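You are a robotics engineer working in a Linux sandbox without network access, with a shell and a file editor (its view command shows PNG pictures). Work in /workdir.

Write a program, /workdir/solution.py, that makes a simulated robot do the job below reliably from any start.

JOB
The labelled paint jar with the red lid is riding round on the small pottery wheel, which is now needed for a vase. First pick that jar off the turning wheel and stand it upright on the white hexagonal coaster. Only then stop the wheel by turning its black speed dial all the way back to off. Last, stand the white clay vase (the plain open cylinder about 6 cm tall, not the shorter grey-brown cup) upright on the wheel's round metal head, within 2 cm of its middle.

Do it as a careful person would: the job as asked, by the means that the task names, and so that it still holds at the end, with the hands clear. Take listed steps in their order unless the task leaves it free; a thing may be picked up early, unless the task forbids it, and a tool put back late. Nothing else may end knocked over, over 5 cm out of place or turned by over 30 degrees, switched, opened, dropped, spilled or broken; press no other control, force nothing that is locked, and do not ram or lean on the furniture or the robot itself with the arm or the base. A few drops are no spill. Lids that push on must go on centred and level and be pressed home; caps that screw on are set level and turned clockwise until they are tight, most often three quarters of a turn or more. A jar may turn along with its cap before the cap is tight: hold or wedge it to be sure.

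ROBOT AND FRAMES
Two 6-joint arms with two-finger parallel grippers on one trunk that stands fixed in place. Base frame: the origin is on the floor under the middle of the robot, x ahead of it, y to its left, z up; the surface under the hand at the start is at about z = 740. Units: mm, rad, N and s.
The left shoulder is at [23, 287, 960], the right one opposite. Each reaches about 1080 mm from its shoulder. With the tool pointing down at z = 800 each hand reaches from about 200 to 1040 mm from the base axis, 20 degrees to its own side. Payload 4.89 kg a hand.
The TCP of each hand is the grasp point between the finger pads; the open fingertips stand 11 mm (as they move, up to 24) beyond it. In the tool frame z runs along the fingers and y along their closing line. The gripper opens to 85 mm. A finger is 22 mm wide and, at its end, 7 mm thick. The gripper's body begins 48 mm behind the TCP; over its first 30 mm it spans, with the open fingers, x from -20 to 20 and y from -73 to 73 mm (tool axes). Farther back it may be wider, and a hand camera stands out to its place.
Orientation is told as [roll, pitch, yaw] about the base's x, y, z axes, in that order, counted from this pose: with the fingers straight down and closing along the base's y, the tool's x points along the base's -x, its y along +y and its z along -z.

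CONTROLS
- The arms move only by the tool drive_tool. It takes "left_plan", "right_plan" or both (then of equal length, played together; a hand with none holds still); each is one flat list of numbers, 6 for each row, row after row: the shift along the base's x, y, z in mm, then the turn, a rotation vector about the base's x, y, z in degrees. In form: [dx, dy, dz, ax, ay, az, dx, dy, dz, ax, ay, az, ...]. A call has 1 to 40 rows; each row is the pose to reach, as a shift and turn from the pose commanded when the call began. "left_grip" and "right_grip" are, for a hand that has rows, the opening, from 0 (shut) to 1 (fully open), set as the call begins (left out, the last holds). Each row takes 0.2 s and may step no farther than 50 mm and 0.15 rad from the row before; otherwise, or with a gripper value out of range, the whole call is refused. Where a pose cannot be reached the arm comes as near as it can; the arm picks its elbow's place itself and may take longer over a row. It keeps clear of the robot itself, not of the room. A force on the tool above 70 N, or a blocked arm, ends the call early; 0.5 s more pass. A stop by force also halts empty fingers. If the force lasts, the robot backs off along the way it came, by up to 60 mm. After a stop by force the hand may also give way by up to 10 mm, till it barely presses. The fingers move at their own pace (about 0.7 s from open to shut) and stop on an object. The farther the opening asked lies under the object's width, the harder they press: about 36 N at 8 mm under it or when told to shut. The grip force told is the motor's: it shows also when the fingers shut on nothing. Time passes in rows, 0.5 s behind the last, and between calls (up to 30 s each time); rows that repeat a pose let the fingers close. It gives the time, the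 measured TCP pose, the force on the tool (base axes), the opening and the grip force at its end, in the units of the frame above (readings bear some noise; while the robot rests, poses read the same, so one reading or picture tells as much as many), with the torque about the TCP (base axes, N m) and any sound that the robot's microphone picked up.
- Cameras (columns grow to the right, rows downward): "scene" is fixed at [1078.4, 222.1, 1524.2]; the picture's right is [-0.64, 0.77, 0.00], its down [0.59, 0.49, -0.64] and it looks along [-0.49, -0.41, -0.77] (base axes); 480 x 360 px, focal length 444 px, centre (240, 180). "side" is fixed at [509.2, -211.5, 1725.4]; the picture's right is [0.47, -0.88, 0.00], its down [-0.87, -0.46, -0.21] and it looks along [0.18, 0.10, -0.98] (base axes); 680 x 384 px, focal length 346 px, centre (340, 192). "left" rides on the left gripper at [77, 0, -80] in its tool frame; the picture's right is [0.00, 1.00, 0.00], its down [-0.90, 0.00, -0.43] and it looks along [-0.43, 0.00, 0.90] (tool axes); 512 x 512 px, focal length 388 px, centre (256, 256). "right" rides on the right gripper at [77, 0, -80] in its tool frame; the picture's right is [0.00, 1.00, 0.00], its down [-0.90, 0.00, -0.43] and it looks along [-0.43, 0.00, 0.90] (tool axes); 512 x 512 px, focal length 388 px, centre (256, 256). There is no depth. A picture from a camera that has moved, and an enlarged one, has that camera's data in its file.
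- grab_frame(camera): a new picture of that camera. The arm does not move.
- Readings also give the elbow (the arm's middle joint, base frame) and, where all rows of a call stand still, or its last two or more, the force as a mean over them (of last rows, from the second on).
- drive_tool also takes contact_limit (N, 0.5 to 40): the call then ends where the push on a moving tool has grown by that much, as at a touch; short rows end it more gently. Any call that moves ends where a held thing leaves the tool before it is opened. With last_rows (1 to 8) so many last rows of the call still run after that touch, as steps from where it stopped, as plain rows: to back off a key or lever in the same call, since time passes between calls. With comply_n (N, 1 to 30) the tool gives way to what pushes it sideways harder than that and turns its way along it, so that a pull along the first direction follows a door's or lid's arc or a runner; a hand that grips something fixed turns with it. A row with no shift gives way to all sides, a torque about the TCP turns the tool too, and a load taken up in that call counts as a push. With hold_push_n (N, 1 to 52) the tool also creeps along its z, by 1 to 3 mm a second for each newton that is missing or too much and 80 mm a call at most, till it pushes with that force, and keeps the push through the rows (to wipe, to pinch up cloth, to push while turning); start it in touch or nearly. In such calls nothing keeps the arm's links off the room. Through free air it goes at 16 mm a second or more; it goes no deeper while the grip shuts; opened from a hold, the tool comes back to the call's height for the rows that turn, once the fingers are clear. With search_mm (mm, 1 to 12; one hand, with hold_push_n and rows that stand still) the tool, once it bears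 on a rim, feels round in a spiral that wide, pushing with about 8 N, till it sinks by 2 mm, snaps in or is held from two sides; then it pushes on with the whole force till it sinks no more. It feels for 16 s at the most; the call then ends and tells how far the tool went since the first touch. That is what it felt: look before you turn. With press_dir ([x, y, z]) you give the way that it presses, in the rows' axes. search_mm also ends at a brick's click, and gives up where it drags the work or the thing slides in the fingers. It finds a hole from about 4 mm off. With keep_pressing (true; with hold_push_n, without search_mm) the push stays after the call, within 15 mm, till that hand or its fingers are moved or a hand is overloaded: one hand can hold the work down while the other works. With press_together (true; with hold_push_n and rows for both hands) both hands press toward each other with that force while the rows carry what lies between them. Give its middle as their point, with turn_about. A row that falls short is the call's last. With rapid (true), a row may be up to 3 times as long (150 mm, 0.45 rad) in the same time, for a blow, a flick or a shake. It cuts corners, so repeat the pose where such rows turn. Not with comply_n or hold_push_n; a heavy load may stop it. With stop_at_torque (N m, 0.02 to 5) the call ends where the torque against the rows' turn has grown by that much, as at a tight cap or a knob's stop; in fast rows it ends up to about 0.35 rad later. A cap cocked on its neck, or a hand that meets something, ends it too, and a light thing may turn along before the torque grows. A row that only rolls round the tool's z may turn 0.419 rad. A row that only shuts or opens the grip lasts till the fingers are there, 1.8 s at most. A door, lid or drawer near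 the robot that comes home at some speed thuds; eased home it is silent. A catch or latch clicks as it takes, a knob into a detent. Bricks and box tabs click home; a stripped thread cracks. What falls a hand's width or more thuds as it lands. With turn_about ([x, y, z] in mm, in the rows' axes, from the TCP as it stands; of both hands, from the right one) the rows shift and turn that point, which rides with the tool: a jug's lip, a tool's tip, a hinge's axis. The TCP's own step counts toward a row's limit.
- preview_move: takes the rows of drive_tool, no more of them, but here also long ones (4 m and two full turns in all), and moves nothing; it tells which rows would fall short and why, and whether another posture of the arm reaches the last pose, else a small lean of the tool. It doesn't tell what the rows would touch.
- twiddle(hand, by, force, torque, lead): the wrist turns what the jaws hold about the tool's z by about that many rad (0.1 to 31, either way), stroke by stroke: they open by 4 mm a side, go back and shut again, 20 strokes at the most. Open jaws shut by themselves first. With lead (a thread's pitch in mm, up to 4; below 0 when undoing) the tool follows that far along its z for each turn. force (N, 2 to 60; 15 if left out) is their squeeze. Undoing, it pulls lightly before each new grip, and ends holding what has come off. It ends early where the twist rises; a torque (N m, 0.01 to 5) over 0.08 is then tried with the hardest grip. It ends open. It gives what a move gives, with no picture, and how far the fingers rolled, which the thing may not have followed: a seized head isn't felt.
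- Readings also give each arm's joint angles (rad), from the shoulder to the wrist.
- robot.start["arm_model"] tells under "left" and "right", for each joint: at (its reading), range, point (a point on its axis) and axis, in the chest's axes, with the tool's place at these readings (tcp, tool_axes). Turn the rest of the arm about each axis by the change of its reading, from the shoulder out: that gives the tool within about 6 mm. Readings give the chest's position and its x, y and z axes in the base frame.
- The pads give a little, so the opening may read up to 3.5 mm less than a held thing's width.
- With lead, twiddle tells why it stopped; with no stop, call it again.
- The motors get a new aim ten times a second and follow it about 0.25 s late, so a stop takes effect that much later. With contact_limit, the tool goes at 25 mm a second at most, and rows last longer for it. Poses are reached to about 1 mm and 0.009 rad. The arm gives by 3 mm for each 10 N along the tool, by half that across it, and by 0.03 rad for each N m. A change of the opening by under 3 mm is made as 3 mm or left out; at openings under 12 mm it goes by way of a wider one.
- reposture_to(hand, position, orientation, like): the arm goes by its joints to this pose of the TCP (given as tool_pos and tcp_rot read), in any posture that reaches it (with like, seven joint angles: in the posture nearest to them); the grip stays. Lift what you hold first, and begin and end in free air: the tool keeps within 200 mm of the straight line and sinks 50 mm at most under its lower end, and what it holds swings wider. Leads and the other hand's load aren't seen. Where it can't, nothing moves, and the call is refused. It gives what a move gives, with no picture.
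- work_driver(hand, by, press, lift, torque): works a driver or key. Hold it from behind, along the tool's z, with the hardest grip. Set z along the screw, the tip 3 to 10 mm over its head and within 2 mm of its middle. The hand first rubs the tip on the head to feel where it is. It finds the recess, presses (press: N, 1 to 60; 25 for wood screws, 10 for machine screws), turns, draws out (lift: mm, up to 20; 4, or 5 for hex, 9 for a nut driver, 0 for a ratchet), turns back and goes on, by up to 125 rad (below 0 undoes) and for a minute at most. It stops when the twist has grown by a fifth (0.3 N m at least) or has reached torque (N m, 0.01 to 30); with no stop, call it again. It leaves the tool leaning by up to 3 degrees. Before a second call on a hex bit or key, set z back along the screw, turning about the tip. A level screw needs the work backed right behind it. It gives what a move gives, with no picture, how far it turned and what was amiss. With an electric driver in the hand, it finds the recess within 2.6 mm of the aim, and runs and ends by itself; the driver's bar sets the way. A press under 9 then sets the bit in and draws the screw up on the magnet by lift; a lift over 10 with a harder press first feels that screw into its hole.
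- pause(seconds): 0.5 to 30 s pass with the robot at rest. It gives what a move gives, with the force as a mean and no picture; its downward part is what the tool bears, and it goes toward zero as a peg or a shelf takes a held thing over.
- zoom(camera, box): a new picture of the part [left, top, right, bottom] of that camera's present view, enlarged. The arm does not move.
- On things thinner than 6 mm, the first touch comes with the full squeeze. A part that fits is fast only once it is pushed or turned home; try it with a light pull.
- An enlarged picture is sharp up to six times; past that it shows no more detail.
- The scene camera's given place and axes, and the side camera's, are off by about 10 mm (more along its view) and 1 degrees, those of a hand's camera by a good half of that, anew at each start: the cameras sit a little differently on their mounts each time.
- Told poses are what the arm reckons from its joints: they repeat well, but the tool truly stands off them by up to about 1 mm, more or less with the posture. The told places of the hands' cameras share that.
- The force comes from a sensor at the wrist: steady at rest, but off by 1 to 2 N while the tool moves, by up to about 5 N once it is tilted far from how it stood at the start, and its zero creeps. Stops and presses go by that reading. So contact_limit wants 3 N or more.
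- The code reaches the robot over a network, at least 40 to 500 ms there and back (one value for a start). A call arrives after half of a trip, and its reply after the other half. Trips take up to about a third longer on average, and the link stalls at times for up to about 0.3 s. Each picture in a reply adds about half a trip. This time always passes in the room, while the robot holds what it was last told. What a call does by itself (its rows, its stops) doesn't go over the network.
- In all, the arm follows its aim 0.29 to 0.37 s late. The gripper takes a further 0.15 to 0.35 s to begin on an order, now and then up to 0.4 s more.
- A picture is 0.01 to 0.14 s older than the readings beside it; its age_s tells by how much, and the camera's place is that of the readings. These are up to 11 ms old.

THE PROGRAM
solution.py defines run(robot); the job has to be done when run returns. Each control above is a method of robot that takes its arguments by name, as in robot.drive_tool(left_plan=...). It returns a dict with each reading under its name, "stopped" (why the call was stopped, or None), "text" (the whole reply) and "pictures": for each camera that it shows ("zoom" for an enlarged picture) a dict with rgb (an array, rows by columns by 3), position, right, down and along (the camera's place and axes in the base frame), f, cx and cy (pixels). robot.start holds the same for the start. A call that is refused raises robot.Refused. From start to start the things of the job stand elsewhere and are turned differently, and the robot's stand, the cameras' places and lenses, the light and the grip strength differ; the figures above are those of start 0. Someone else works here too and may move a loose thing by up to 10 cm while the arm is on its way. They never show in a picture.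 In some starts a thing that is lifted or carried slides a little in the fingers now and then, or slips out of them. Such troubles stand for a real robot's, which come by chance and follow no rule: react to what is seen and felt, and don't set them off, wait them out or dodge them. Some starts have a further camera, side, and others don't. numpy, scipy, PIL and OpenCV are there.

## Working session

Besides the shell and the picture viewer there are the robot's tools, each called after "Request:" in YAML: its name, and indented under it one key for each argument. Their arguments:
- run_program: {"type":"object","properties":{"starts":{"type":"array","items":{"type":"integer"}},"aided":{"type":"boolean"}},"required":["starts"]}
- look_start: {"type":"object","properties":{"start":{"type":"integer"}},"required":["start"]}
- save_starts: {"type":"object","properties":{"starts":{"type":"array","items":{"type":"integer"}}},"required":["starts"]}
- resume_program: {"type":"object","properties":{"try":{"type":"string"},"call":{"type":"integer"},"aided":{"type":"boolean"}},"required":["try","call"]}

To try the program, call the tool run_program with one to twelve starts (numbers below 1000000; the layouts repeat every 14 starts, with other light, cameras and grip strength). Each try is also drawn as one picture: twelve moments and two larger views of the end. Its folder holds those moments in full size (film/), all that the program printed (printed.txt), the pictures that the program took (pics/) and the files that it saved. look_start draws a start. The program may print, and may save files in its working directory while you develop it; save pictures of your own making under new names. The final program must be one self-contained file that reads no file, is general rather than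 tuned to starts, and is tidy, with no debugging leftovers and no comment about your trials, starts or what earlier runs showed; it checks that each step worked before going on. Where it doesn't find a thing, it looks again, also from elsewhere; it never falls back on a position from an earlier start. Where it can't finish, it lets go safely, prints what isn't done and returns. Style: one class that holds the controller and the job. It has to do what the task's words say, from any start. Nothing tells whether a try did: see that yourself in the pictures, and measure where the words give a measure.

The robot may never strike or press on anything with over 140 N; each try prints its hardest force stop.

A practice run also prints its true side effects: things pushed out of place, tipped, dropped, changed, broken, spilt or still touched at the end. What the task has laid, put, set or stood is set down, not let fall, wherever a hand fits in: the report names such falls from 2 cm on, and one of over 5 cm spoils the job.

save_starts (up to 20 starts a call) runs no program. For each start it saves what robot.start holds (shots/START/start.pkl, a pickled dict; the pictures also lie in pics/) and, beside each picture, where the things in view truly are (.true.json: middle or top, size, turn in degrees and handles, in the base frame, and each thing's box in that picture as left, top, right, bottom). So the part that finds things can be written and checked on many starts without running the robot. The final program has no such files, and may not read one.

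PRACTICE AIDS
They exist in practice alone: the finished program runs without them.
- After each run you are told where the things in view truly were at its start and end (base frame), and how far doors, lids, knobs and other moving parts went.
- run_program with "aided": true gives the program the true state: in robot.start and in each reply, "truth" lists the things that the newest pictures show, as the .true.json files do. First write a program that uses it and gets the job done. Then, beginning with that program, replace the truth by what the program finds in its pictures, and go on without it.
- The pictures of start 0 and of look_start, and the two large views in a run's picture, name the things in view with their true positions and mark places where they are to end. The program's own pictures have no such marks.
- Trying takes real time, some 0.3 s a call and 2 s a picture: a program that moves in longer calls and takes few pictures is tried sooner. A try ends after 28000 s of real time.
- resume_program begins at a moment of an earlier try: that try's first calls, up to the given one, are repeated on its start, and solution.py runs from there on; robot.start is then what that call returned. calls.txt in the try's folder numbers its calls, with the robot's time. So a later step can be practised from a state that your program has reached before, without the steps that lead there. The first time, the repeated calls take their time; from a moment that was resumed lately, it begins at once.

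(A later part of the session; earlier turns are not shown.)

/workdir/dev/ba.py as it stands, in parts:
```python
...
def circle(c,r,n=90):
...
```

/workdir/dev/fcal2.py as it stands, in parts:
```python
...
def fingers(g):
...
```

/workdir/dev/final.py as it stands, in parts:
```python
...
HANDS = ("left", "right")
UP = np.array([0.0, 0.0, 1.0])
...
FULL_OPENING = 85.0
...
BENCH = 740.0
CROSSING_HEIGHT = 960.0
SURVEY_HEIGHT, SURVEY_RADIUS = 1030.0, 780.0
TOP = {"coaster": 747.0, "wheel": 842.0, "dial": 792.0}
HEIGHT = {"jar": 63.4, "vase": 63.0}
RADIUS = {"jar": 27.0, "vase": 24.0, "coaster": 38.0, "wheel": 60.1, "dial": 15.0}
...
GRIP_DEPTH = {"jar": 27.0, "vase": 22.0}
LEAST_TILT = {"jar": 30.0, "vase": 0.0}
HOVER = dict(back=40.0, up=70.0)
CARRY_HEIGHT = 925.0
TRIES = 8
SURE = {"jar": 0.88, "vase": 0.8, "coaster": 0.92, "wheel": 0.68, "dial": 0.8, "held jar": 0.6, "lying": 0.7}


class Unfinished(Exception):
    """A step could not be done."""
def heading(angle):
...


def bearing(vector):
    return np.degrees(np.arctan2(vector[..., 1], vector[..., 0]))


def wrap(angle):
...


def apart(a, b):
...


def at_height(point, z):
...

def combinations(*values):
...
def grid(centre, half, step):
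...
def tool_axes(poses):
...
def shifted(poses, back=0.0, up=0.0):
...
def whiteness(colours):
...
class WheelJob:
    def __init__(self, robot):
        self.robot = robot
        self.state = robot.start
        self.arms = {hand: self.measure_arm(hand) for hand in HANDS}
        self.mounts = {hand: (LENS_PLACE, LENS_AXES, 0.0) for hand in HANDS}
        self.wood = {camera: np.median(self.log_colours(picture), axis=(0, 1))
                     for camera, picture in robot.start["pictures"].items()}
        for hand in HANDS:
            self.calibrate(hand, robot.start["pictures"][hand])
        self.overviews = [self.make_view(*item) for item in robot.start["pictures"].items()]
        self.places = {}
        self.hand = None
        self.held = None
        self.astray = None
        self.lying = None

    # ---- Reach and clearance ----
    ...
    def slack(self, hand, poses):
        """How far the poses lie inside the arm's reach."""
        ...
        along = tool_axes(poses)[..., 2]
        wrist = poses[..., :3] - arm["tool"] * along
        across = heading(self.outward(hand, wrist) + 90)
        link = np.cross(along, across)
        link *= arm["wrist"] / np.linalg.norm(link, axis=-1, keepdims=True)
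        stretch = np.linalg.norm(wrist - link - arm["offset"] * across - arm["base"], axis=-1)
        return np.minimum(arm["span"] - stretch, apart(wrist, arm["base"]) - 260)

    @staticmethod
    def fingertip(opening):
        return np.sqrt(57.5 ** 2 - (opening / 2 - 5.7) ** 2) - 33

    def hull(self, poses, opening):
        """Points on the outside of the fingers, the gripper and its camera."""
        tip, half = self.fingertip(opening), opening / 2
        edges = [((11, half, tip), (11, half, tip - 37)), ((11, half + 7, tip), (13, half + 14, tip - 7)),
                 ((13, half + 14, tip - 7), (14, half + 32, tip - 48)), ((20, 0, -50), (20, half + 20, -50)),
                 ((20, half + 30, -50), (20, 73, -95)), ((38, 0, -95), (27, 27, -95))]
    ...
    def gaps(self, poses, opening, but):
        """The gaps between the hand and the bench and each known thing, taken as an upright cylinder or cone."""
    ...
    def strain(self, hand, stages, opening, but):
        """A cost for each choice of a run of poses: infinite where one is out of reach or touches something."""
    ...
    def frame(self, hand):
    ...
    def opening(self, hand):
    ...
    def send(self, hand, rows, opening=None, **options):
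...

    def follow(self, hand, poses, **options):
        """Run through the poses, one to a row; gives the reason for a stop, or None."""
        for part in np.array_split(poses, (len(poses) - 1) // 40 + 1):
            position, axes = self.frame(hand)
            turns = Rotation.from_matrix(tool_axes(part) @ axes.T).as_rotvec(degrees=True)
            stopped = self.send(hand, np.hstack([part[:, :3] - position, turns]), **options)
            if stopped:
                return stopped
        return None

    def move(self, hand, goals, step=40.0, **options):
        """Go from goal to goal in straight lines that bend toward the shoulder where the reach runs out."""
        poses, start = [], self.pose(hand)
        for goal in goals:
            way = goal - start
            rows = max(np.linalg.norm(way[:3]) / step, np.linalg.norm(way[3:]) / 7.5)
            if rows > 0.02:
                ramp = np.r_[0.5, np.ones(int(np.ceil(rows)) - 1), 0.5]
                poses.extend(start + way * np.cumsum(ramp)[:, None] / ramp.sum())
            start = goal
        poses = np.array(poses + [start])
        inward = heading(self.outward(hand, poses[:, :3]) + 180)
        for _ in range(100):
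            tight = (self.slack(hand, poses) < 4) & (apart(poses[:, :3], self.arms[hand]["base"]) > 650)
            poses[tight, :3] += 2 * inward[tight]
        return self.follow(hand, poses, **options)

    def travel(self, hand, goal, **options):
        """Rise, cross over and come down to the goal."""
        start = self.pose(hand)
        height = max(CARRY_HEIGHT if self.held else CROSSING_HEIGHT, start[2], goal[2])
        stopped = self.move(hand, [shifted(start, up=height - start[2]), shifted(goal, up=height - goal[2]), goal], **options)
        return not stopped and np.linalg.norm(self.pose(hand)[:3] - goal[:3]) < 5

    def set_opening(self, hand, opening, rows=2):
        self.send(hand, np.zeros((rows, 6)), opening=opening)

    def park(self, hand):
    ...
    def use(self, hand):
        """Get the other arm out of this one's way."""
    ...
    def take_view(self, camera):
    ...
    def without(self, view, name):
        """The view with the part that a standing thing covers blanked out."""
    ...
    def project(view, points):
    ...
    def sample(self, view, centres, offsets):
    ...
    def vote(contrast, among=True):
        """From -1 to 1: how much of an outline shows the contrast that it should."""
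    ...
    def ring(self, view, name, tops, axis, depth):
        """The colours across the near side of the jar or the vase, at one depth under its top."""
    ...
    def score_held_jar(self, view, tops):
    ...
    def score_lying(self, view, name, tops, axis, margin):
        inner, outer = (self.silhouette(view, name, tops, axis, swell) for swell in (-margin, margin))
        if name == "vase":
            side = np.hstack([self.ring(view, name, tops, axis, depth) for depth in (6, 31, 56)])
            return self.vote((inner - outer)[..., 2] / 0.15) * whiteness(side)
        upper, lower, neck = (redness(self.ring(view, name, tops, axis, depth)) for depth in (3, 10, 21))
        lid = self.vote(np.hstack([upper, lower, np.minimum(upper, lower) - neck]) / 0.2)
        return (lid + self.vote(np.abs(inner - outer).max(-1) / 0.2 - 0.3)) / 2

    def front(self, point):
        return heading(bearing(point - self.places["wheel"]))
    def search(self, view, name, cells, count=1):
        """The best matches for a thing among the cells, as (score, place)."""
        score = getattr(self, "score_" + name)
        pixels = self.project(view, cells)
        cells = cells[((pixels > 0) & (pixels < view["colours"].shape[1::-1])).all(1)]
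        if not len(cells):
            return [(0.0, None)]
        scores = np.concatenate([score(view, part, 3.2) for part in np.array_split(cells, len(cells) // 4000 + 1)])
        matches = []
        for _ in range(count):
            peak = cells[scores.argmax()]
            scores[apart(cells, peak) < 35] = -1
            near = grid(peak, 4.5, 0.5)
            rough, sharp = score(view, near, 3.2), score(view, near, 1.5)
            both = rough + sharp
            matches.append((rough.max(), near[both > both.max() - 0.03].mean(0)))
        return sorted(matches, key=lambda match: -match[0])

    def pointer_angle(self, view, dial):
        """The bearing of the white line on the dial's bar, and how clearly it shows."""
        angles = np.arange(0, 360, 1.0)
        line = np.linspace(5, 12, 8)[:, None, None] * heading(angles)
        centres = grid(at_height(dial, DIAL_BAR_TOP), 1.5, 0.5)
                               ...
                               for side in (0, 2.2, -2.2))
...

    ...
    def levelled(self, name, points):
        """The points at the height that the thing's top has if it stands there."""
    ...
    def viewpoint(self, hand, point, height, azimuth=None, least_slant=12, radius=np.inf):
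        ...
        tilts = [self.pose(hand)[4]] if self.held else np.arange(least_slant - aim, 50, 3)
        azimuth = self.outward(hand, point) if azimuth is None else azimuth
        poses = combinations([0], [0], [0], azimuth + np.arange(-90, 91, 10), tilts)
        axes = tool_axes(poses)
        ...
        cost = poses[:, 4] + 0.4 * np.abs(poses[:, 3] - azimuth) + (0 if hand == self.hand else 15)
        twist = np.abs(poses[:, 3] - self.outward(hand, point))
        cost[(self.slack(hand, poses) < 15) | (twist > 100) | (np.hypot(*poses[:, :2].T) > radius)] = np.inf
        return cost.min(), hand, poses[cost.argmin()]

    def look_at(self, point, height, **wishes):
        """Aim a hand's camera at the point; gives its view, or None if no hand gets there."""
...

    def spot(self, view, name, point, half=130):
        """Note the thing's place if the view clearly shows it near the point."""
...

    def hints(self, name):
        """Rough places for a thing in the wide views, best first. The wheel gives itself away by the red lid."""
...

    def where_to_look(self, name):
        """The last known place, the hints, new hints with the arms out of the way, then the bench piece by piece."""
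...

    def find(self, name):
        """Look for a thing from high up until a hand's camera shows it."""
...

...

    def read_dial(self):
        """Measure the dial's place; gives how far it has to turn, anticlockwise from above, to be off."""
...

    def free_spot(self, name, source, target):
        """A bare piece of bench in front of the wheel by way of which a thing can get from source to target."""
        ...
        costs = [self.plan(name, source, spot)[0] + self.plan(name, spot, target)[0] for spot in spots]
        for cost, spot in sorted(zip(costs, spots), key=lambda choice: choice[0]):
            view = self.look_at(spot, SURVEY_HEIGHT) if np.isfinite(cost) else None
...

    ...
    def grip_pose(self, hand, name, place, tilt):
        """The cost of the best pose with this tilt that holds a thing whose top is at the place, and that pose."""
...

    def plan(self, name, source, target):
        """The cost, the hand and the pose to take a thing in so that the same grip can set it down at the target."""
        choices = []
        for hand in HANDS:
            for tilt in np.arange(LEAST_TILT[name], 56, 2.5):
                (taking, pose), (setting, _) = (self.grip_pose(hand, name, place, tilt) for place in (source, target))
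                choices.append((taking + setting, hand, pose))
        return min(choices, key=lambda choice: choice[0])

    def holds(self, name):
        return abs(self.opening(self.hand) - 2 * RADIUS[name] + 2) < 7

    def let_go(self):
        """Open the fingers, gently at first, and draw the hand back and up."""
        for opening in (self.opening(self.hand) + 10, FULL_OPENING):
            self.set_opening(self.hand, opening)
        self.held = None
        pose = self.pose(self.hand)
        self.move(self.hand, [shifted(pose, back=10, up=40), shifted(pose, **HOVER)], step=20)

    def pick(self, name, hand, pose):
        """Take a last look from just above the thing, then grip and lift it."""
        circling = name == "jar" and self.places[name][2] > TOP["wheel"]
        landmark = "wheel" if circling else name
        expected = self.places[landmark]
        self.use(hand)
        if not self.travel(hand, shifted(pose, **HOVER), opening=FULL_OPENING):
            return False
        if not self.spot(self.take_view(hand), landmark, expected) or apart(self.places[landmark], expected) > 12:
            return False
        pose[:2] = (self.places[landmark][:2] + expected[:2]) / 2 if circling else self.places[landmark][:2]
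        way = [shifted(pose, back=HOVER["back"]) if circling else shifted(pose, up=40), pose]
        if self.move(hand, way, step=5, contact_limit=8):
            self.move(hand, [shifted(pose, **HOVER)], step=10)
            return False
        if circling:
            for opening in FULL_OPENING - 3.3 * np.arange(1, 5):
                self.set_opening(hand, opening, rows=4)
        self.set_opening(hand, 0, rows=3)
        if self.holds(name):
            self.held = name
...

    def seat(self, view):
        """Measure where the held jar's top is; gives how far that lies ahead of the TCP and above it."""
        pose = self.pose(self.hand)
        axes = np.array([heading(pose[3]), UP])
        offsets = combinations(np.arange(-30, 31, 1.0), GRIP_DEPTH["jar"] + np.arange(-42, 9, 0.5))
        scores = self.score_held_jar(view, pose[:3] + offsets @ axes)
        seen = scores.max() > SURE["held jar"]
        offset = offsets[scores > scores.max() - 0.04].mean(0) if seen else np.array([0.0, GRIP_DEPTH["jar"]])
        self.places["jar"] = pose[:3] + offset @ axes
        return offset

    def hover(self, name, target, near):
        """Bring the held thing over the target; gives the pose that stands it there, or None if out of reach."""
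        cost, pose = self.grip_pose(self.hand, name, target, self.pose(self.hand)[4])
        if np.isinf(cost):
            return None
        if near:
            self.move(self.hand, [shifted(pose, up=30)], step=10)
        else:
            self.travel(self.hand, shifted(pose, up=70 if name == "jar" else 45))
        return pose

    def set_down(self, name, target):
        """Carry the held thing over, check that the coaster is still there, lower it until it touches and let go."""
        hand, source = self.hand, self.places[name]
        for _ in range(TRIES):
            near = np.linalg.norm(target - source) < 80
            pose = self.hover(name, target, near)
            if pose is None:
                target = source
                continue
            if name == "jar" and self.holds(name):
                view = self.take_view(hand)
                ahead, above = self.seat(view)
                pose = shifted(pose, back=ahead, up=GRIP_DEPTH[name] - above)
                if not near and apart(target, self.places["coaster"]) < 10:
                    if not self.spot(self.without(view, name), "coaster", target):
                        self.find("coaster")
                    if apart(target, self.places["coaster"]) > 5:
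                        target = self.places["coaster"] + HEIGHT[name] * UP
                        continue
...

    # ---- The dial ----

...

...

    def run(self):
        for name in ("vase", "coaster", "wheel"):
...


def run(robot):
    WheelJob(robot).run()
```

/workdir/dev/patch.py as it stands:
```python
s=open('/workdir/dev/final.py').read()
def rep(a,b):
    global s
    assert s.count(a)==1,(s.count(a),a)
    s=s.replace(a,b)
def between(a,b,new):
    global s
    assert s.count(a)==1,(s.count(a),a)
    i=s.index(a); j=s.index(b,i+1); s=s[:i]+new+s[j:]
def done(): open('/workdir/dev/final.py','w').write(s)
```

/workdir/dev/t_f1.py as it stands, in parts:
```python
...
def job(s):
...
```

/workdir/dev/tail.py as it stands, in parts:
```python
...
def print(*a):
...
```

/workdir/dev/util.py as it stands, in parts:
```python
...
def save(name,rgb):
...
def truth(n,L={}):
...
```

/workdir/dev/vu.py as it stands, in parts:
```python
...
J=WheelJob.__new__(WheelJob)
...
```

```bash
cd /workdir/dev; cp final.py final_v2.py; cat > p1.py <<'EOF'
from patch import *
rep('''LEAST_TILT = {"jar": 30.0, "vase": 0.0}
HOVER = dict(back=40.0, up=70.0)
CARRY_HEIGHT = 925.0
TRIES = 8
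SURE = {"jar": 0.88, "vase": 0.8, "coaster": 0.92, "wheel": 0.68, "dial": 0.8, "held jar": 0.6, "lying": 0.7}
''','''LEAST_TILT = {"jar": 40.0, "vase": 0.0}
TOLERANCE = {"jar": 10.0, "vase": 13.0}
HOVER = dict(back=40.0, up=70.0)
FUNNEL_OPENING = 79.0
TRIES = 8
SURE = {"jar": 0.88, "vase": 0.8, "coaster": 0.92, "wheel": 0.68, "dial": 0.8, "lying": 0.72}
LIKELY = 0.6
''')
rep('''CROSSING_HEIGHT = 960.0
''','''CROSSING_HEIGHT, CARRY_HEIGHT = 960.0, 925.0
''')
rep('''def bearing(vector):''','''def direction(turn, rise):
    return np.cos(np.radians(rise)) * heading(turn) + np.sin(np.radians(rise)) * UP


def bearing(vector):''')
rep('''        self.held = None
        self.astray = None
        self.lying = None
''','''        self.held = None
''')
between('''    def follow(self''','''    def move(self''','''    def follow(self, hand, poses, **options):
        """Run through the poses, one to a row; gives the reason for a stop, or None."""
        position, axes = self.frame(hand)
        for part in np.array_split(poses, (len(poses) - 1) // 40 + 1):
            turns = Rotation.from_matrix(tool_axes(part) @ axes.T).as_rotvec(degrees=True)
            stopped = self.send(hand, np.hstack([part[:, :3] - position, turns]), **options)
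            if stopped:
                return stopped
            position, axes = part[-1, :3], tool_axes(part[-1])
        return None

''')
rep('''        stopped = self.move(hand, [shifted(start, up=height - start[2]), shifted(goal, up=height - goal[2]), goal], **options)
        return not stopped and np.linalg.norm(self.pose(hand)[:3] - goal[:3]) < 5

    def set_opening(self, hand, opening, rows=2):
        self.send(hand, np.zeros((rows, 6)), opening=opening)
''','''        way = [shifted(start, up=height - start[2]), shifted(goal, up=height - goal[2]), goal]
        return not self.move(hand, way, **options) and np.linalg.norm(self.pose(hand)[:3] - goal[:3]) < 5

    def set_opening(self, hand, opening):
        self.send(hand, np.zeros((3, 6)), opening=opening)
''')
rep('''    @staticmethod
    def read(view, pixels):''','''    def shows(self, view, points):
        pixels = self.project(view, points)
        return ((pixels > 0) & (pixels < view["colours"].shape[1::-1])).all(-1)

    @staticmethod
    def read(view, pixels):''')
between('''        if name == "vase":
            side = np.hstack''','''        upper, lower, neck''','''        step = inner - outer
        if name == "vase":
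            whiter = np.maximum(step[..., 2] / 0.15, (step[..., 2] - step[..., 0]) / 0.06)
            sides = self.vote(whiter.reshape(-1, 4, 6))
            body = np.hstack([self.ring(view, name, tops, axis, depth) for depth in (6, 31, 56)])
            return (sides.mean(1) + sides.min(1)) / 2 * whiteness(body)
''')
rep('''        return (lid + self.vote(np.abs(inner - outer).max(-1) / 0.2 - 0.3)) / 2

''','''        return (lid + self.vote(np.abs(step).max(-1) / 0.2 - 0.3)) / 2

    def score_mouth(self, view, middle, axis):
        """Above zero if the axis points to the lying vase's open end, judged by the end that faces the camera."""
        sight, across = view["place"] - middle, heading(bearing(axis) + 90)
        facing = sight @ axis / np.linalg.norm(sight)
        out = heading(np.arange(0, 360, 20.0))[:, :2] @ np.stack([across, np.cross(axis, across)])
        ends = grid(middle + np.sign(facing) * HEIGHT["vase"] / 2 * axis, 2, 1.0)
        rim, hole = (self.sample(view, ends, radius * out) for radius in (20.8, 14))
        return facing ** 3 * (self.vote((rim - hole).mean(-1) / 0.2 - 0.3).max() - 0.5)

''')
rep('''        pixels = self.project(view, cells)
        cells = cells[((pixels > 0) & (pixels < view["colours"].shape[1::-1])).all(1)]
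''','''        cells = cells[self.shows(view, cells)]
''')
rep('''    def pointer_angle(self''','''    def search_lying(self, views, name, middles, turns, rises, margin):
        """The best match for a thing on its side: the score, its middle, and the bearing and rise of its top end."""
        matches = []
        for turn, rise in combinations(turns, rises):
            axis = direction(turn, rise)
            tops = middles + HEIGHT[name] / 2 * axis
            scores = np.mean([self.score_lying(view, name, tops, axis, margin) for view in views], 0)
            matches.append((scores.max(), middles[scores.argmax()], turn, rise))
        return max(matches, key=lambda match: match[0])

    def pointer_angle(self''')
between('''        azimuth = self.outward(hand, point) if azimuth''','''        poses = combinations([0]''','''        outward = self.outward(hand, point)
        azimuth = outward if azimuth is None else outward + wrap(azimuth - outward)
''')
rep('''        twist = np.abs(poses[:, 3] - self.outward(hand, point))
''','''        twist = np.abs(poses[:, 3] - outward)
''')
between('''    def spot(self''','''    def hints(self''','''    def spot(self, view, name, point):
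        """Note the thing's place if the view clearly shows it at the point, or all of it somewhere round there."""
        cells = self.levelled(name, grid(point, 168, 3.0))
        whole = self.shows(view, cells[:, None] + RADIUS[name] * heading(np.arange(0, 360, 45.0))).all(1)
        for choice in (apart(cells, point) < 15, whole):
            score, place = self.search(view, name, cells[choice])[0]
            if score > SURE[name]:
                self.places[name] = place
                return True
        return False

''')
between('''    def find(self''','''    def read_dial(self''','''    def views_of(self, name):
        """Views to look for a thing in, with the points they aim at: a close one where it last was, then high ones."""
        if name in self.places:
            point = self.places[name]
            view = self.look_at(point, max(point[2] + 120, CROSSING_HEIGHT))
            if view:
                yield view, point
        tried = []
        for point in self.where_to_look(name):
            if all(apart(point, other) > 60 for other in tried):
                tried.append(point)
                view = self.look_at(self.levelled(name, point), SURVEY_HEIGHT, radius=SURVEY_RADIUS)
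                if view:
                    yield view, point

    def find(self, name):
        if not any(self.spot(view, name, point) for view, point in self.views_of(name)):
            raise Unfinished(f"the {name} was not found")

    def find_lying(self, view, name, point):
        """If the view suggests that the thing has fallen over, see from both ends how it lies."""
        rests = np.vstack([grid(at_height(point, BENCH + 4), 168, 4.0), grid(self.places["wheel"] - 4 * UP, 72, 4.0)])
        score, middle, turn, rise = self.search_lying([view], name, rests + RADIUS[name] * UP, range(0, 360, 15), [0], 4)
        if score < LIKELY:
            return None
        views = [view] + [self.look_at(middle, 1000, azimuth=turn + end, least_slant=40) for end in (0, 180)]
        views = [view for view in views if view][-2:]
        if any(self.spot(view, name, middle) for view in views):
            return None
        for half, swing, margin in ((16, 30, 4), (4, 7.5, 2.5)):
            middles, swings = middle + combinations(*[np.linspace(-half, half, 9)] * 3), np.linspace(-swing, swing, 7)
            score, middle, turn, rise = self.search_lying(views, name, middles, turn + swings, rise + swings, margin)
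            if score < SURE["lying"]:
                return None
        if name == "vase" and sum(self.score_mouth(view, middle, direction(turn, rise)) for view in views) < 0:
            turn, rise = turn + 180, -rise
        self.places[name] = middle + RADIUS[name] * UP
        return middle, turn, rise

    def locate(self, name):
        """Find the jar or the vase; gives the view that shows it and, if it has fallen over, how it lies."""
        for view, point in self.views_of(name):
            if self.spot(view, name, point):
                return view, None
            lying = self.find_lying(view, name, point)
            if lying:
                return view, lying
        raise Unfinished(f"the {name} was not found")

''')
between('''    def free_spot(self''','''        for cost, spot in sorted''','''    def free_spot(self, name, cost_of):
        """The least costly bare piece of bench in front of the wheel to stand a thing on."""
        front = self.front(self.places["dial"])
        offsets = combinations([220, 280, 340], np.arange(-240, 241, 60)) @ np.array([front, np.cross(UP, front)])
        spots = [spot for spot in self.levelled(name, self.places["wheel"] + offsets)
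                 if min(apart(spot, place) for place in self.places.values()) > 110]
        costs = [cost_of(spot) for spot in spots]
''')
between('''    def plan(self''','''    def seat(self''','''    def plan(self, name, source, target):
        """The cost, the hand and its poses to take a thing that stands at the source and stand it at the target."""
        choices = []
        for hand in HANDS:
            for tilt in np.arange(LEAST_TILT[name], 56, 2.5):
                (taking, start), (setting, end) = (self.grip_pose(hand, name, place, tilt) for place in (source, target))
                choices.append((taking + setting, hand, start, end))
        return min(choices, key=lambda choice: choice[0])

    def plan_raising(self, name, lying, target):
        """The cost, the hand and its poses to take a lying thing across its upper half and stand it at the target."""
        middle, turn, rise = lying
        point = middle + (HEIGHT[name] / 2 - GRIP_DEPTH[name]) * direction(turn, rise) + 7 * UP
        choices = []
        for hand in HANDS:
            outward = self.outward(hand, point)
            for azimuth, swing in ((turn, 90 - rise), (turn + 180, rise - 90)):
                for tilt in np.arange(-20, 21, 5) - swing / 2:
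                    start = np.r_[point, outward + wrap(azimuth - outward), tilt][None]
                    taking = self.strain(hand, [start, shifted(start, up=70)], FULL_OPENING, but=name)[0]
                    setting, end = self.grip_pose(hand, name, target, tilt + swing)
                    choices.append((taking + setting, hand, start[0], end))
        return min(choices, key=lambda choice: choice[0])

    def holds(self, name):
        return abs(self.opening(self.hand) - 2 * RADIUS[name] + 2) < 7

    def circles(self, name):
        return name == "jar" and self.places[name][2] > TOP["wheel"]

    def let_go(self):
        """Open the fingers and draw the hand back and up."""
        self.set_opening(self.hand, FULL_OPENING)
        self.held = None
        pose = self.pose(self.hand)
        self.move(self.hand, [shifted(pose, back=10, up=40), shifted(pose, **HOVER)], step=20)

    def grasp(self, name, way, opening=FULL_OPENING, step=5.0):
        """Bring the fingers round a thing along the way, with this step on its last leg; grip it and lift it."""
        hand = self.hand
        if not (self.move(hand, way[:-1], step=5, opening=opening, contact_limit=8)
                or self.move(hand, way[-1:], step=step, contact_limit=8)):
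            self.set_opening(hand, 0)
        if self.holds(name):
            self.held = name
            self.move(hand, [shifted(self.pose(hand), up=30)], step=10)
        if not self.holds(name):
            self.let_go()
        return bool(self.held)

    def pick(self, name, hand, pose):
        """Take a last look from just above a standing thing and grasp it."""
        landmark = "wheel" if self.circles(name) else name
        expected = self.places[landmark]
        self.use(hand)
        if not self.travel(hand, shifted(pose, **HOVER), opening=FULL_OPENING):
            return False
        offsets = combinations(np.arange(-9, 10, 3), np.arange(-6, 22, 1.5)) @ np.array([heading(pose[3] + 90), UP])
        score, seen = self.search(self.take_view(hand), landmark, expected + offsets)[0]
        if score < LIKELY:
            return False
        pose[:3] += (seen - expected) / 2
        if landmark == name:
            return self.grasp(name, [shifted(pose, up=40), pose])
        # The fingers creep in from outside the jar's round, and each turn nudges it nearer to the wheel's middle.
        outside = shifted(pose, back=apart(self.places[name], expected) + 45)
        return self.grasp(name, [shifted(outside, up=50), outside, pose], FUNNEL_OPENING, step=0.3)

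''')
between('''    def seat(self''','''    # ---- The dial''','''    def seat(self, view):
        """Measure where the held jar's top is; gives how far that lies ahead of the TCP and above it."""
        pose = self.pose(self.hand)
        axes = np.array([heading(pose[3]), UP])
        offsets = combinations(np.arange(-30, 31, 1.0), GRIP_DEPTH["jar"] + np.arange(-42, 9, 0.5))
        scores = self.score_held_jar(view, pose[:3] + offsets @ axes)
        best = scores > scores.max() - 0.04
        offset = offsets[best].mean(0) if scores.max() > LIKELY else np.array([0.0, GRIP_DEPTH["jar"]])
        self.places["jar"] = pose[:3] + offset @ axes
        return offset

    def aim_jar(self, pose):
        """Correct the pose over the coaster for where that now lies and for how the jar sits in the fingers."""
        view = self.take_view(self.hand)
        ahead, above = self.seat(view)
        if not self.spot(self.without(view, "jar"), "coaster", self.places["coaster"]):
            self.find("coaster")
        cost, aim = self.grip_pose(self.hand, "jar", self.places["coaster"] + HEIGHT["jar"] * UP, pose[4])
        return shifted(aim if np.isfinite(cost) else pose, back=ahead, up=GRIP_DEPTH["jar"] - above)

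    def carry(self, name, pose):
        """Bring the held thing over the pose, unless it is close by."""
        if self.holds(name) and np.linalg.norm(pose - self.pose(self.hand)) > 80:
            self.travel(self.hand, shifted(pose, up=50))

    def set_down(self, name, pose):
        """Carry the held thing to the pose, lower it until it touches and let go."""
        hand = self.hand
        try:
            self.carry(name, pose)
            if name == "jar" and self.holds(name) and apart(pose[:3], self.places["coaster"]) < 1:
                pose = self.aim_jar(pose)
        finally:
            self.carry(name, pose)
            way = [shifted(pose, up=25), shifted(pose, up=12)]
            if self.holds(name) and not self.move(hand, way, step=5, contact_limit=6):
                self.move(hand, [shifted(pose, up=-45)], step=1.6, contact_limit=4)
            self.places[name] = self.levelled(name, self.pose(hand)[:3])
            self.let_go()

    def stand_up(self, name, lying):
        """Stand a thing that has fallen over on a bare piece of bench."""
        target = self.free_spot(name, lambda spot: self.plan_raising(name, lying, spot)[0])
        _, hand, start, end = self.plan_raising(name, lying, target)
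        self.use(hand)
        if self.travel(hand, shifted(start, up=70), opening=FULL_OPENING):
            if self.grasp(name, [shifted(start, up=40), start]):
                self.set_down(name, end)

    def bring(self, name, target):
        """Move a standing thing to the target, or part of the way if no single grip reaches both places."""
        source = self.places["wheel"] + HEIGHT[name] * UP if self.circles(name) else self.places[name]
        cost, hand, start, end = self.plan(name, source, target)
        if np.isinf(cost):
            stop = self.free_spot(name, lambda spot: self.plan(name, source, spot)[0] + self.plan(name, spot, target)[0])
            _, hand, start, end = self.plan(name, source, stop)
        if self.pick(name, hand, start):
            self.set_down(name, end)

    def is_on(self, view, name, support):
        """Whether the thing stands on its support's middle, which it hides unless the support has been moved."""
        if support == "coaster" and apart(self.places[name], self.places[support]) < 60:
            self.spot(self.without(view, name), support, self.places[support])
        return apart(self.places[name], self.places[support]) < TOLERANCE[name]

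    def transfer(self, name, support):
        """Work on a thing until a picture shows it upright on the middle of its support."""
        for _ in range(TRIES):
            view, lying = self.locate(name)
            if lying:
                self.stand_up(name, lying)
            elif self.is_on(view, name, support):
                return
            else:
                self.bring(name, self.places[support] + HEIGHT[name] * UP)
        raise Unfinished(f"the {name} is not on the middle of the {support}")

''')
rep("self.set_opening(hand, 0, rows=3)\n                azimuths","self.set_opening(hand, 0)\n                azimuths")
between('''    def run(self):''','''def run(robot)''','''    def move_jar(self):
        for name in ("vase", "coaster", "wheel"):
            self.find(name)
        self.read_dial()
        self.find("wheel")
        self.places["jar"] = self.places["wheel"] + HEIGHT["jar"] * UP
        self.transfer("jar", "coaster")

    def run(self):
        steps = [("standing the jar on the coaster", self.move_jar),
                 ("stopping the wheel", self.stop_wheel),
                 ("standing the vase on the wheel", lambda: self.transfer("vase", "wheel")),
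                 ("the last check of the jar", lambda: self.transfer("jar", "coaster"))]
        try:
            while steps:
                steps[0][1]()
                steps.pop(0)
        except (Unfinished, self.robot.Refused) as reason:
            print(f"Not done: {', '.join(text for text, _ in steps)} ({reason}).")
        self.park(self.hand or "left")


''')
done()
EOF
python p1.py && python -m py_compile final.py && awk 'length>120{print FILENAME": "FNR": "length}' final.py; python -m pyflakes final.py 2>&1 | head
```

```text
final.py: 153: 121
final.py: 387: 123
final.py: 597: 121
final.py: 654: 121
final.py: 674: 121
final.py: 791: 121
python3.13: No module named pyflakes
```

```bash
cd /workdir/dev; cat > t_plan.py <<'EOF'
from t_f1 import *
import sys
for n in range(14):
    s,t=truth(n); j=job(s)
    j.places=dict(wheel=t['wheel'].astype(float),dial=at_height(t['dial'],792),coaster=at_height(t['coaster'],747),vase=at_height(t['vase'],803))
    W,C=j.places['wheel'],j.places['coaster']; H=HEIGHT['jar']*UP
    j.places['jar']=W+H
    c,h,a,b=j.plan('jar',W+H,C+H)
    out=shifted(a,back=61); g=j.gaps(out[None],79,'jar').min(); 
    c2,h2,a2,b2=j.plan('jar',C+H+[12,0,0],C+H)
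    j.places['jar']=C+H
    c3,h3,a3,b3=j.plan('vase',j.places['vase'],W+63*UP)
    print(n,'jar %.0f'%c,h,a.round(),b.round(),'slack %.0f %.0f gap %.0f'%(j.slack(h,a),j.slack(h,b),g),'| redo %.0f %s %.0f'%(c2,h2,a2[4]),'| vase %.0f'%c3,h3,a3[3:].round(),b3[3:].round())
EOF
python t_plan.py
```

```text
0 jar 90 right [ 976. -155.  878.    8.   40.] [ 541. -193.  783.   11.   40.] slack 104 123 gap 23 | redo 90 left 40 | vase 48 right [17. 18.] [ 8. 18.]
1 jar 90 right [1011.  -49.  878.   14.   40.] [503. -34. 783.  28.  40.] slack 36 178 gap 23 | redo 90 left 40 | vase 125 left [ 1. 50.] [-29.  50.]
2 jar 98 left [700. 580. 878.  26.  40.] [324. 312. 783.  56.  40.] slack 248 35 gap 23 | redo 90 right 40 | vase 12 left [30.  0.] [26.  0.]
3 jar 90 left [976. -14. 878. -18.  40.] [792. 136. 783. -11.  40.] slack 43 273 gap 23 | redo 90 left 40 | vase 82 left [ 9. 35.] [-23.  35.]
4 jar 91 right [976. -85. 878.  12.  40.] [761. 221. 783.  39.  40.] slack 82 109 gap 23 | redo 90 left 40 | vase 60 right [29. 22.] [12. 22.]
5 jar 97 left [750. 580. 878.  24.  40.] [370. 382. 783.  63.  40.] slack 296 39 gap 23 | redo 90 right 40 | vase 11 left [62.  0.] [24.  0.]
6 jar 97 left [700. 630. 878.  30.  40.] [377. 395. 783.  65.  40.] slack 262 42 gap 23 | redo 90 right 40 | vase 12 left [24.  0.] [30.  0.]
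7 jar 90 right [976. -85. 878.  12.  40.] [723. 256. 783.  37.  40.] slack 82 110 gap 23 | redo 90 left 40 | vase 108 left [ 8. 45.] [-27.  45.]
8 jar 90 right [976. -85. 878.  12.  40.] [681.  84. 783.  29.  40.] slack 82 258 gap 23 | redo 90 left 40 | vase 108 left [ 6. 45.] [-27.  45.]
9 jar 90 right [1011.  -49.  878.   14.   40.] [581. -72. 783.  21.  40.] slack 36 216 gap 23 | redo 90 left 40 | vase 125 left [ 6. 50.] [-29.  50.]
10 jar 90 right [976. -85. 878.  12.  40.] [637.  -9. 783.  25.  40.] slack 82 296 gap 23 | redo 90 left 40 | vase 63 right [ 5. 22.] [17. 22.]
11 jar 90 right [976. -85. 878.  12.  40.] [508. -68. 783.  25.  40.] slack 82 160 gap 23 | redo 90 left 40 | vase 60 right [37. 22.] [17. 22.]
12 jar 90 right [976. -85. 878.  12.  40.] [668. 124. 783.  32.  40.] slack 82 242 gap 23 | redo 90 left 40 | vase 104 right [35. 42.] [12. 42.]
13 jar 104 right [1047.  -85.  878.   16.   45.] [796. 164. 783.  30.  45.] slack 27 125 gap 22 | redo 90 left 40 | vase inf left [-96.   0.] [-115.    0.]
```

```bash
cd /workdir/dev; cat > t_ly2.py <<'EOF'
from vu import *
import time
N={'jar':'red paint jar','vase':'dry clay vase'}
for r in ['012_start14','012_start16','012_start19','012_start24','012_start25']:
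    V=[v for v in views(r) if 'lying' in v]
    for name in ('jar','vase'):
        U=[v for v in V if v['lying'][0]==name]
        if not U: continue
        _,az,T=U[-1]['lying']; c=np.array(T[N[name]]['centre'])
        if name=='jar': az=bearing(np.array(T['red paint jar lid']['centre'])-c)
        sl=[v for v in U if np.degrees(np.arccos((v['place']-c)[2]/np.linalg.norm(v['place']-c)))>38]
        for v in [v for v in U if not any(v is x for x in sl)][:3]:
            J.places={'wheel':np.array(T['top of the wheel head']['top'],float)}
            q=iter(sl+[None,None]); J.look_at=lambda *a,**k: next(q)
            S=[]; o=WheelJob.search_lying
            def sl_(*a): m=o(J,*a); S.append(round(float(m[0]),2)); return m
            J.search_lying=sl_
            t0=time.time(); res=J.find_lying(v,name,c+[30,-20,0])
            print(r[-2:],name,len(sl),S,None if res is None else (res[0]-c,round(wrap(res[1]-az)),res[2]),'tilt',T[N[name]]['tilt'],'%.1fs'%(time.time()-t0))
EOF
python t_ly2.py
```

```text
14 jar 1 [0.56] None tilt 93 2.0s
14 jar 1 [0.53] None tilt 93 2.0s
14 jar 1 [0.41] None tilt 93 2.2s
14 vase 2 [1.0] None tilt 89 1.8s
14 vase 2 [1.0] None tilt 89 1.6s
14 vase 2 [1.0] None tilt 89 1.7s
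16 jar 2 [0.93, 0.93, 0.95] (array([ 1., -3., -5.]), 3, np.float64(2.5)) tilt 93 3.1s
16 jar 2 [0.95, 0.94, 0.95] (array([ 1., -3., -5.]), 3, np.float64(2.5)) tilt 93 2.8s
16 jar 2 [0.89, 0.94, 0.95] (array([ 1., -3., -5.]), 3, np.float64(2.5)) tilt 93 3.1s
16 vase 2 [1.0, 0.96, 0.97] (array([-1.,  1.,  0.]), 2, np.float64(0.0)) tilt 89 3.0s
16 vase 2 [1.0, 0.96, 0.97] (array([-1.,  1.,  0.]), 2, np.float64(0.0)) tilt 89 2.9s
16 vase 2 [1.0, 0.96, 0.97] (array([-1.,  1.,  0.]), 2, np.float64(0.0)) tilt 89 2.6s
19 jar 2 [0.92, 0.92, 0.95] (array([ 2., -1., -5.]), -2, np.float64(0.0)) tilt 93 3.6s
19 jar 2 [0.93, 0.92, 0.95] (array([ 2., -1., -5.]), -2, np.float64(0.0)) tilt 93 2.6s
19 jar 2 [0.92, 0.92, 0.95] (array([ 2., -1., -5.]), -2, np.float64(0.0)) tilt 93 2.8s
19 vase 2 [1.0, 0.98, 0.97] (array([ 4., -1.,  2.]), 0, np.float64(2.5)) tilt 88 2.6s
19 vase 2 [1.0, 0.94, 0.95] (array([2., 0., 2.]), -3, np.float64(12.5)) tilt 88 2.6s
19 vase 2 [1.0, 0.98, 0.97] (array([ 4., -1.,  2.]), 0, np.float64(2.5)) tilt 88 2.6s
24 jar 2 [0.28] None tilt 93 1.9s
24 jar 2 [0.88, 0.67] None tilt 93 2.6s
24 jar 2 [0.25] None tilt 93 2.0s
24 vase 2 [1.0] None tilt 89 1.4s
24 vase 2 [1.0] None tilt 89 1.4s
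24 vase 2 [1.0] None tilt 89 1.4s
25 vase 1 [0.5] None tilt 88 1.5s
25 vase 1 [1.0, 1.0, 1.0] (array([0., 0., 0.]), 180, np.float64(2.5)) tilt 88 2.5s
25 vase 1 [0.42] None tilt 88 1.7s
```

```bash
cd /workdir/dev; cat > t_ly3.py <<'EOF'
from vu import *
N={'jar':'red paint jar','vase':'dry clay vase'}
ims=[]
for r,name in [('012_start14','jar'),('012_start24','jar'),('012_start14','vase'),('012_start24','vase'),('012_start25','vase')]:
    U=[v for v in views(r) if 'lying' in v and v['lying'][0]==name]
    row=[]
    for v in U[:5]:
        T=v['lying'][2]; c=np.array(T[N[name]]['centre']); J.places={'wheel':np.array(T['top of the wheel head']['top'],float)}
        ok=J.spot(v,name,c); im=np.clip(v['rgb']*1.4,0,255).astype(np.uint8)
        cv2.circle(im,tuple(J.project(v,c).astype(int)),4,(0,255,0),-1)
        if ok: cv2.circle(im,tuple(J.project(v,J.places[name]).astype(int)),30,(255,0,255),2)
        print(r,name,c,ok,J.places.get(name))
        row.append(cv2.resize(im,(256,256),interpolation=cv2.INTER_AREA))
    row+=[np.zeros((256,256,3),np.uint8)]*(5-len(row)); ims.append(np.hstack(row))
save('m.png',np.vstack(ims))
EOF
python t_ly3.py
```

```text
012_start14 jar [756.  52. 767.] False None
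012_start14 jar [756.  52. 767.] False None
012_start14 jar [756.  52. 767.] False None
012_start14 jar [756.  52. 767.] False None
012_start14 jar [756.  52. 767.] False None
012_start24 jar [667. 165. 767.] False None
012_start24 jar [667. 165. 767.] False None
012_start24 jar [667. 165. 767.] False None
012_start24 jar [667. 165. 767.] False None
012_start24 jar [667. 165. 767.] False None
012_start14 vase [732. -81. 762.] False None
012_start14 vase [732. -81. 762.] False None
012_start14 vase [732. -81. 762.] True [869.5  -29.25 803.  ]
012_start14 vase [732. -81. 762.] False None
012_start14 vase [732. -81. 762.] False None
012_start24 vase [729. -27. 763.] False None
012_start24 vase [729. -27. 763.] False None
012_start24 vase [729. -27. 763.] True [874.2  40.  803. ]
012_start24 vase [729. -27. 763.] False None
012_start24 vase [729. -27. 763.] False None
012_start25 vase [760.  46. 763.] False None
012_start25 vase [760.  46. 763.] False None
012_start25 vase [760.  46. 763.] False None
012_start25 vase [760.  46. 763.] False None
012_start25 vase [760.  46. 763.] False None
```

View /workdir/dev/m.png

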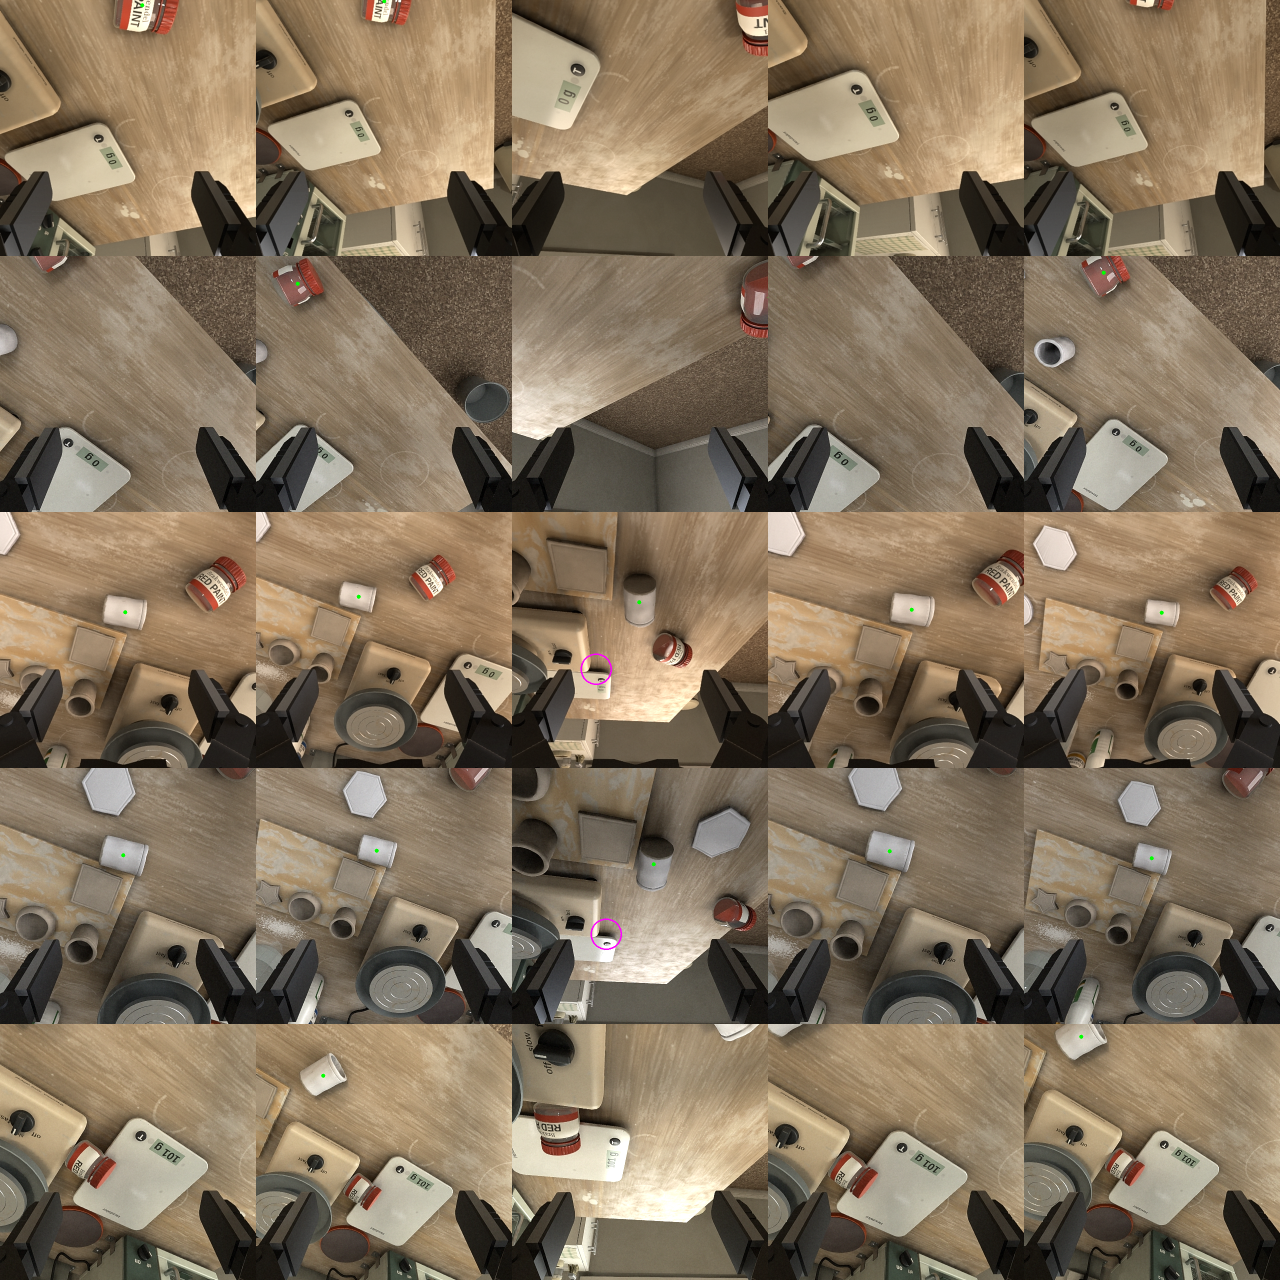

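```bash
cd /workdir/dev; cat > p2.py <<'EOF'
from patch import *
rep('''    def spot(self, view, name, point):
        """Note the thing's place if the view clearly shows it at the point, or all of it somewhere round there."""
        cells = self.levelled(name, grid(point, 168, 3.0))
''','''    def spot(self, view, name, point, half=SEARCH_HALF):
        """Note the thing's place if the view clearly shows it at the point, or all of it somewhere round there."""
        cells = self.levelled(name, grid(point, half, 3.0))
''')
rep('''SURVEY_HEIGHT, SURVEY_RADIUS = 1030.0, 780.0''','''SURVEY_HEIGHT, SURVEY_RADIUS, SEARCH_HALF = 1030.0, 780.0, 168.0''')
between('''        rests = np.vstack''','''        if name == "vase" and sum''','''        rests = np.vstack([grid(at_height(point, BENCH + 4), SEARCH_HALF, 4.0),
                           grid(at_height(self.places["wheel"], TOP["wheel"] - 4), 72, 4.0)])
        middles = rests + RADIUS[name] * UP
        score, middle, turn, rise = self.search_lying([view], name, middles, range(0, 360, 15), [0], 4)
        if score < LIKELY:
            return None
        views = [view] + [self.look_at(middle, 1000, azimuth=turn + end, least_slant=40) for end in (0, 180)]
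        views = [view for view in views if view][-2:]
        if any(self.spot(view, name, middle, 45) for view in views):
            return None
        for half, swing, margin in ((16, 30, 4), (4, 7.5, 2.5)):
            middles, swings = middle + combinations(*[np.linspace(-half, half, 9)] * 3), np.linspace(-swing, swing, 7)
            middles = middles[middles[:, 2] > BENCH + RADIUS[name] - 2]
            score, middle, turn, rise = self.search_lying(views, name, middles, turn + swings, rise + swings, margin)
            if score < SURE["lying"]:
                return None
''')
done()
EOF
python p2.py; python t_ly2.py | cut -c1-110 | awk 'NR%3==2'
cat > t_raise.py <<'EOF'
from t_f1 import *
rng=np.random.default_rng(0)
tot=[]
for n in range(14):
    s,t=truth(n); j=job(s)
    base=dict(wheel=t['wheel'].astype(float),dial=at_height(t['dial'],792),coaster=at_height(t['coaster'],747),vase=at_height(t['vase'],803))
    W=base['wheel']; line=''
    for k in range(8):
        name=('jar','vase')[k%2]; j.places=dict(base); other=base['coaster' if name=='jar' else 'vase']
        while True:
            p=at_height(W+(other-W)*rng.uniform(0.3,1)+np.r_[rng.normal(0,45,2),0],740+RADIUS[name])
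            if apart(p,base['dial'])>95 and apart(p,W)>130 and (name=='vase' or apart(p,base['vase'])>70): break
        j.places[name]=p+RADIUS[name]*UP; turn=rng.uniform(0,360); lying=(p,turn,0.0)
        front=j.front(base['dial']); offsets = combinations([220, 280, 340], np.arange(-240, 241, 60)) @ np.array([front, np.cross(UP, front)])
        spots=[s_ for s_ in j.levelled(name,W+offsets) if min(apart(s_,q) for q in j.places.values())>110]
        c=np.array([j.plan_raising(name,lying,s_)[0] for s_ in spots[::2]])
        ok=np.isfinite(c).sum(); tot.append(ok>0)
        line+=f' {name[0]}{ok}' + ('' if ok else f'({p[0]:.0f},{p[1]:.0f},{turn:.0f},dial{apart(p,base["dial"]):.0f})')
    print(n,line,flush=True)
print(np.mean(tot))
EOF
time python t_raise.py
```

```text
14 jar 1 [0.53] None tilt 93 2.1s
14 vase 2 [1.0, 0.97, 0.93] (array([6., 7., 5.]), -1, np.float64(-35.0)) tilt 89 2.6s
16 jar 2 [0.95, 0.89, 0.91] (array([ 2., -1., -1.]), 3, np.float64(-5.0)) tilt 93 2.5s
16 vase 2 [1.0, 0.96, 0.97] (array([-1.,  1.,  0.]), 2, np.float64(0.0)) tilt 89 3.1s
19 jar 2 [0.93, 0.88, 0.91] (array([ 0., -3., -1.]), 0, np.float64(2.5)) tilt 93 2.8s
19 vase 2 [1.0, 0.94, 0.95] (array([2., 0., 2.]), -3, np.float64(12.5)) tilt 88 2.5s
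24 jar 2 [0.88, 0.67] None tilt 93 3.0s
24 vase 2 [1.0, 0.9, 0.91] (array([3., 5., 3.]), -9, np.float64(-22.5)) tilt 89 3.3s
25 vase 1 [1.0, 0.99, 1.0] (array([0., 0., 1.]), 0, np.float64(-2.5)) tilt 88 3.3s
0  j7 v10 j7 v11 j8 v9 j4 v0(816,-137,320,dial102)
1  j9 v0(1017,219,320,dial209) j10 v0(1017,117,19,dial122) j6 v0(978,204,339,dial184) j7 v0(958,250,358,dial226)
2  j0(380,324,179,dial335) v9 j7 v0(490,572,54,dial106) j2 v9 j6 v8
3  j0(799,32,4,dial107) v7 j0(807,104,311,dial105) v6 j7 v6 j5 v0(934,180,257,dial124)
4  j4 v6 j5 v0(829,-84,346,dial103) j4 v8 j7 v7
5  j7 v7 j10 v7 j0(371,473,137,dial294) v6 j7 v10
6  j7 v8 j7 v0(500,552,311,dial123) j7 v8 j7 v11
7  j9 v0(903,291,311,dial301) j0(846,160,31,dial179) v9 j8 v0(945,221,318,dial235) j7 v10
8  j0(779,99,333,dial165) v0(859,88,49,dial108) j5 v6 j7 v0(932,244,340,dial257) j7 v8
9  j0(795,-35,2,dial154) v0(966,196,299,dial173) j5 v0(1060,329,301,dial328) j10 v7 j8 v0(1076,163,211,dial196)
10  j4 v6 j5 v0(775,1,42,dial127) j0(790,-94,27,dial139) v6 j4 v8
11  j9 v9 j11 v11 j8 v9 j0(808,-110,51,dial136) v10
12  j3 v0(950,89,313,dial111) j4 v0(925,117,205,dial130) j5 v6 j4 v0(970,63,334,dial100)
13  j5 v0(1050,210,265,dial235) j0(867,126,30,dial173) v0(971,159,322,dial170) j4 v0(942,215,42,dial228) j3 v0(993,125,83,dial138)
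0.6964285714285714
real	6m6.820s
user	6m5.200s
sys	0m2.829s
```

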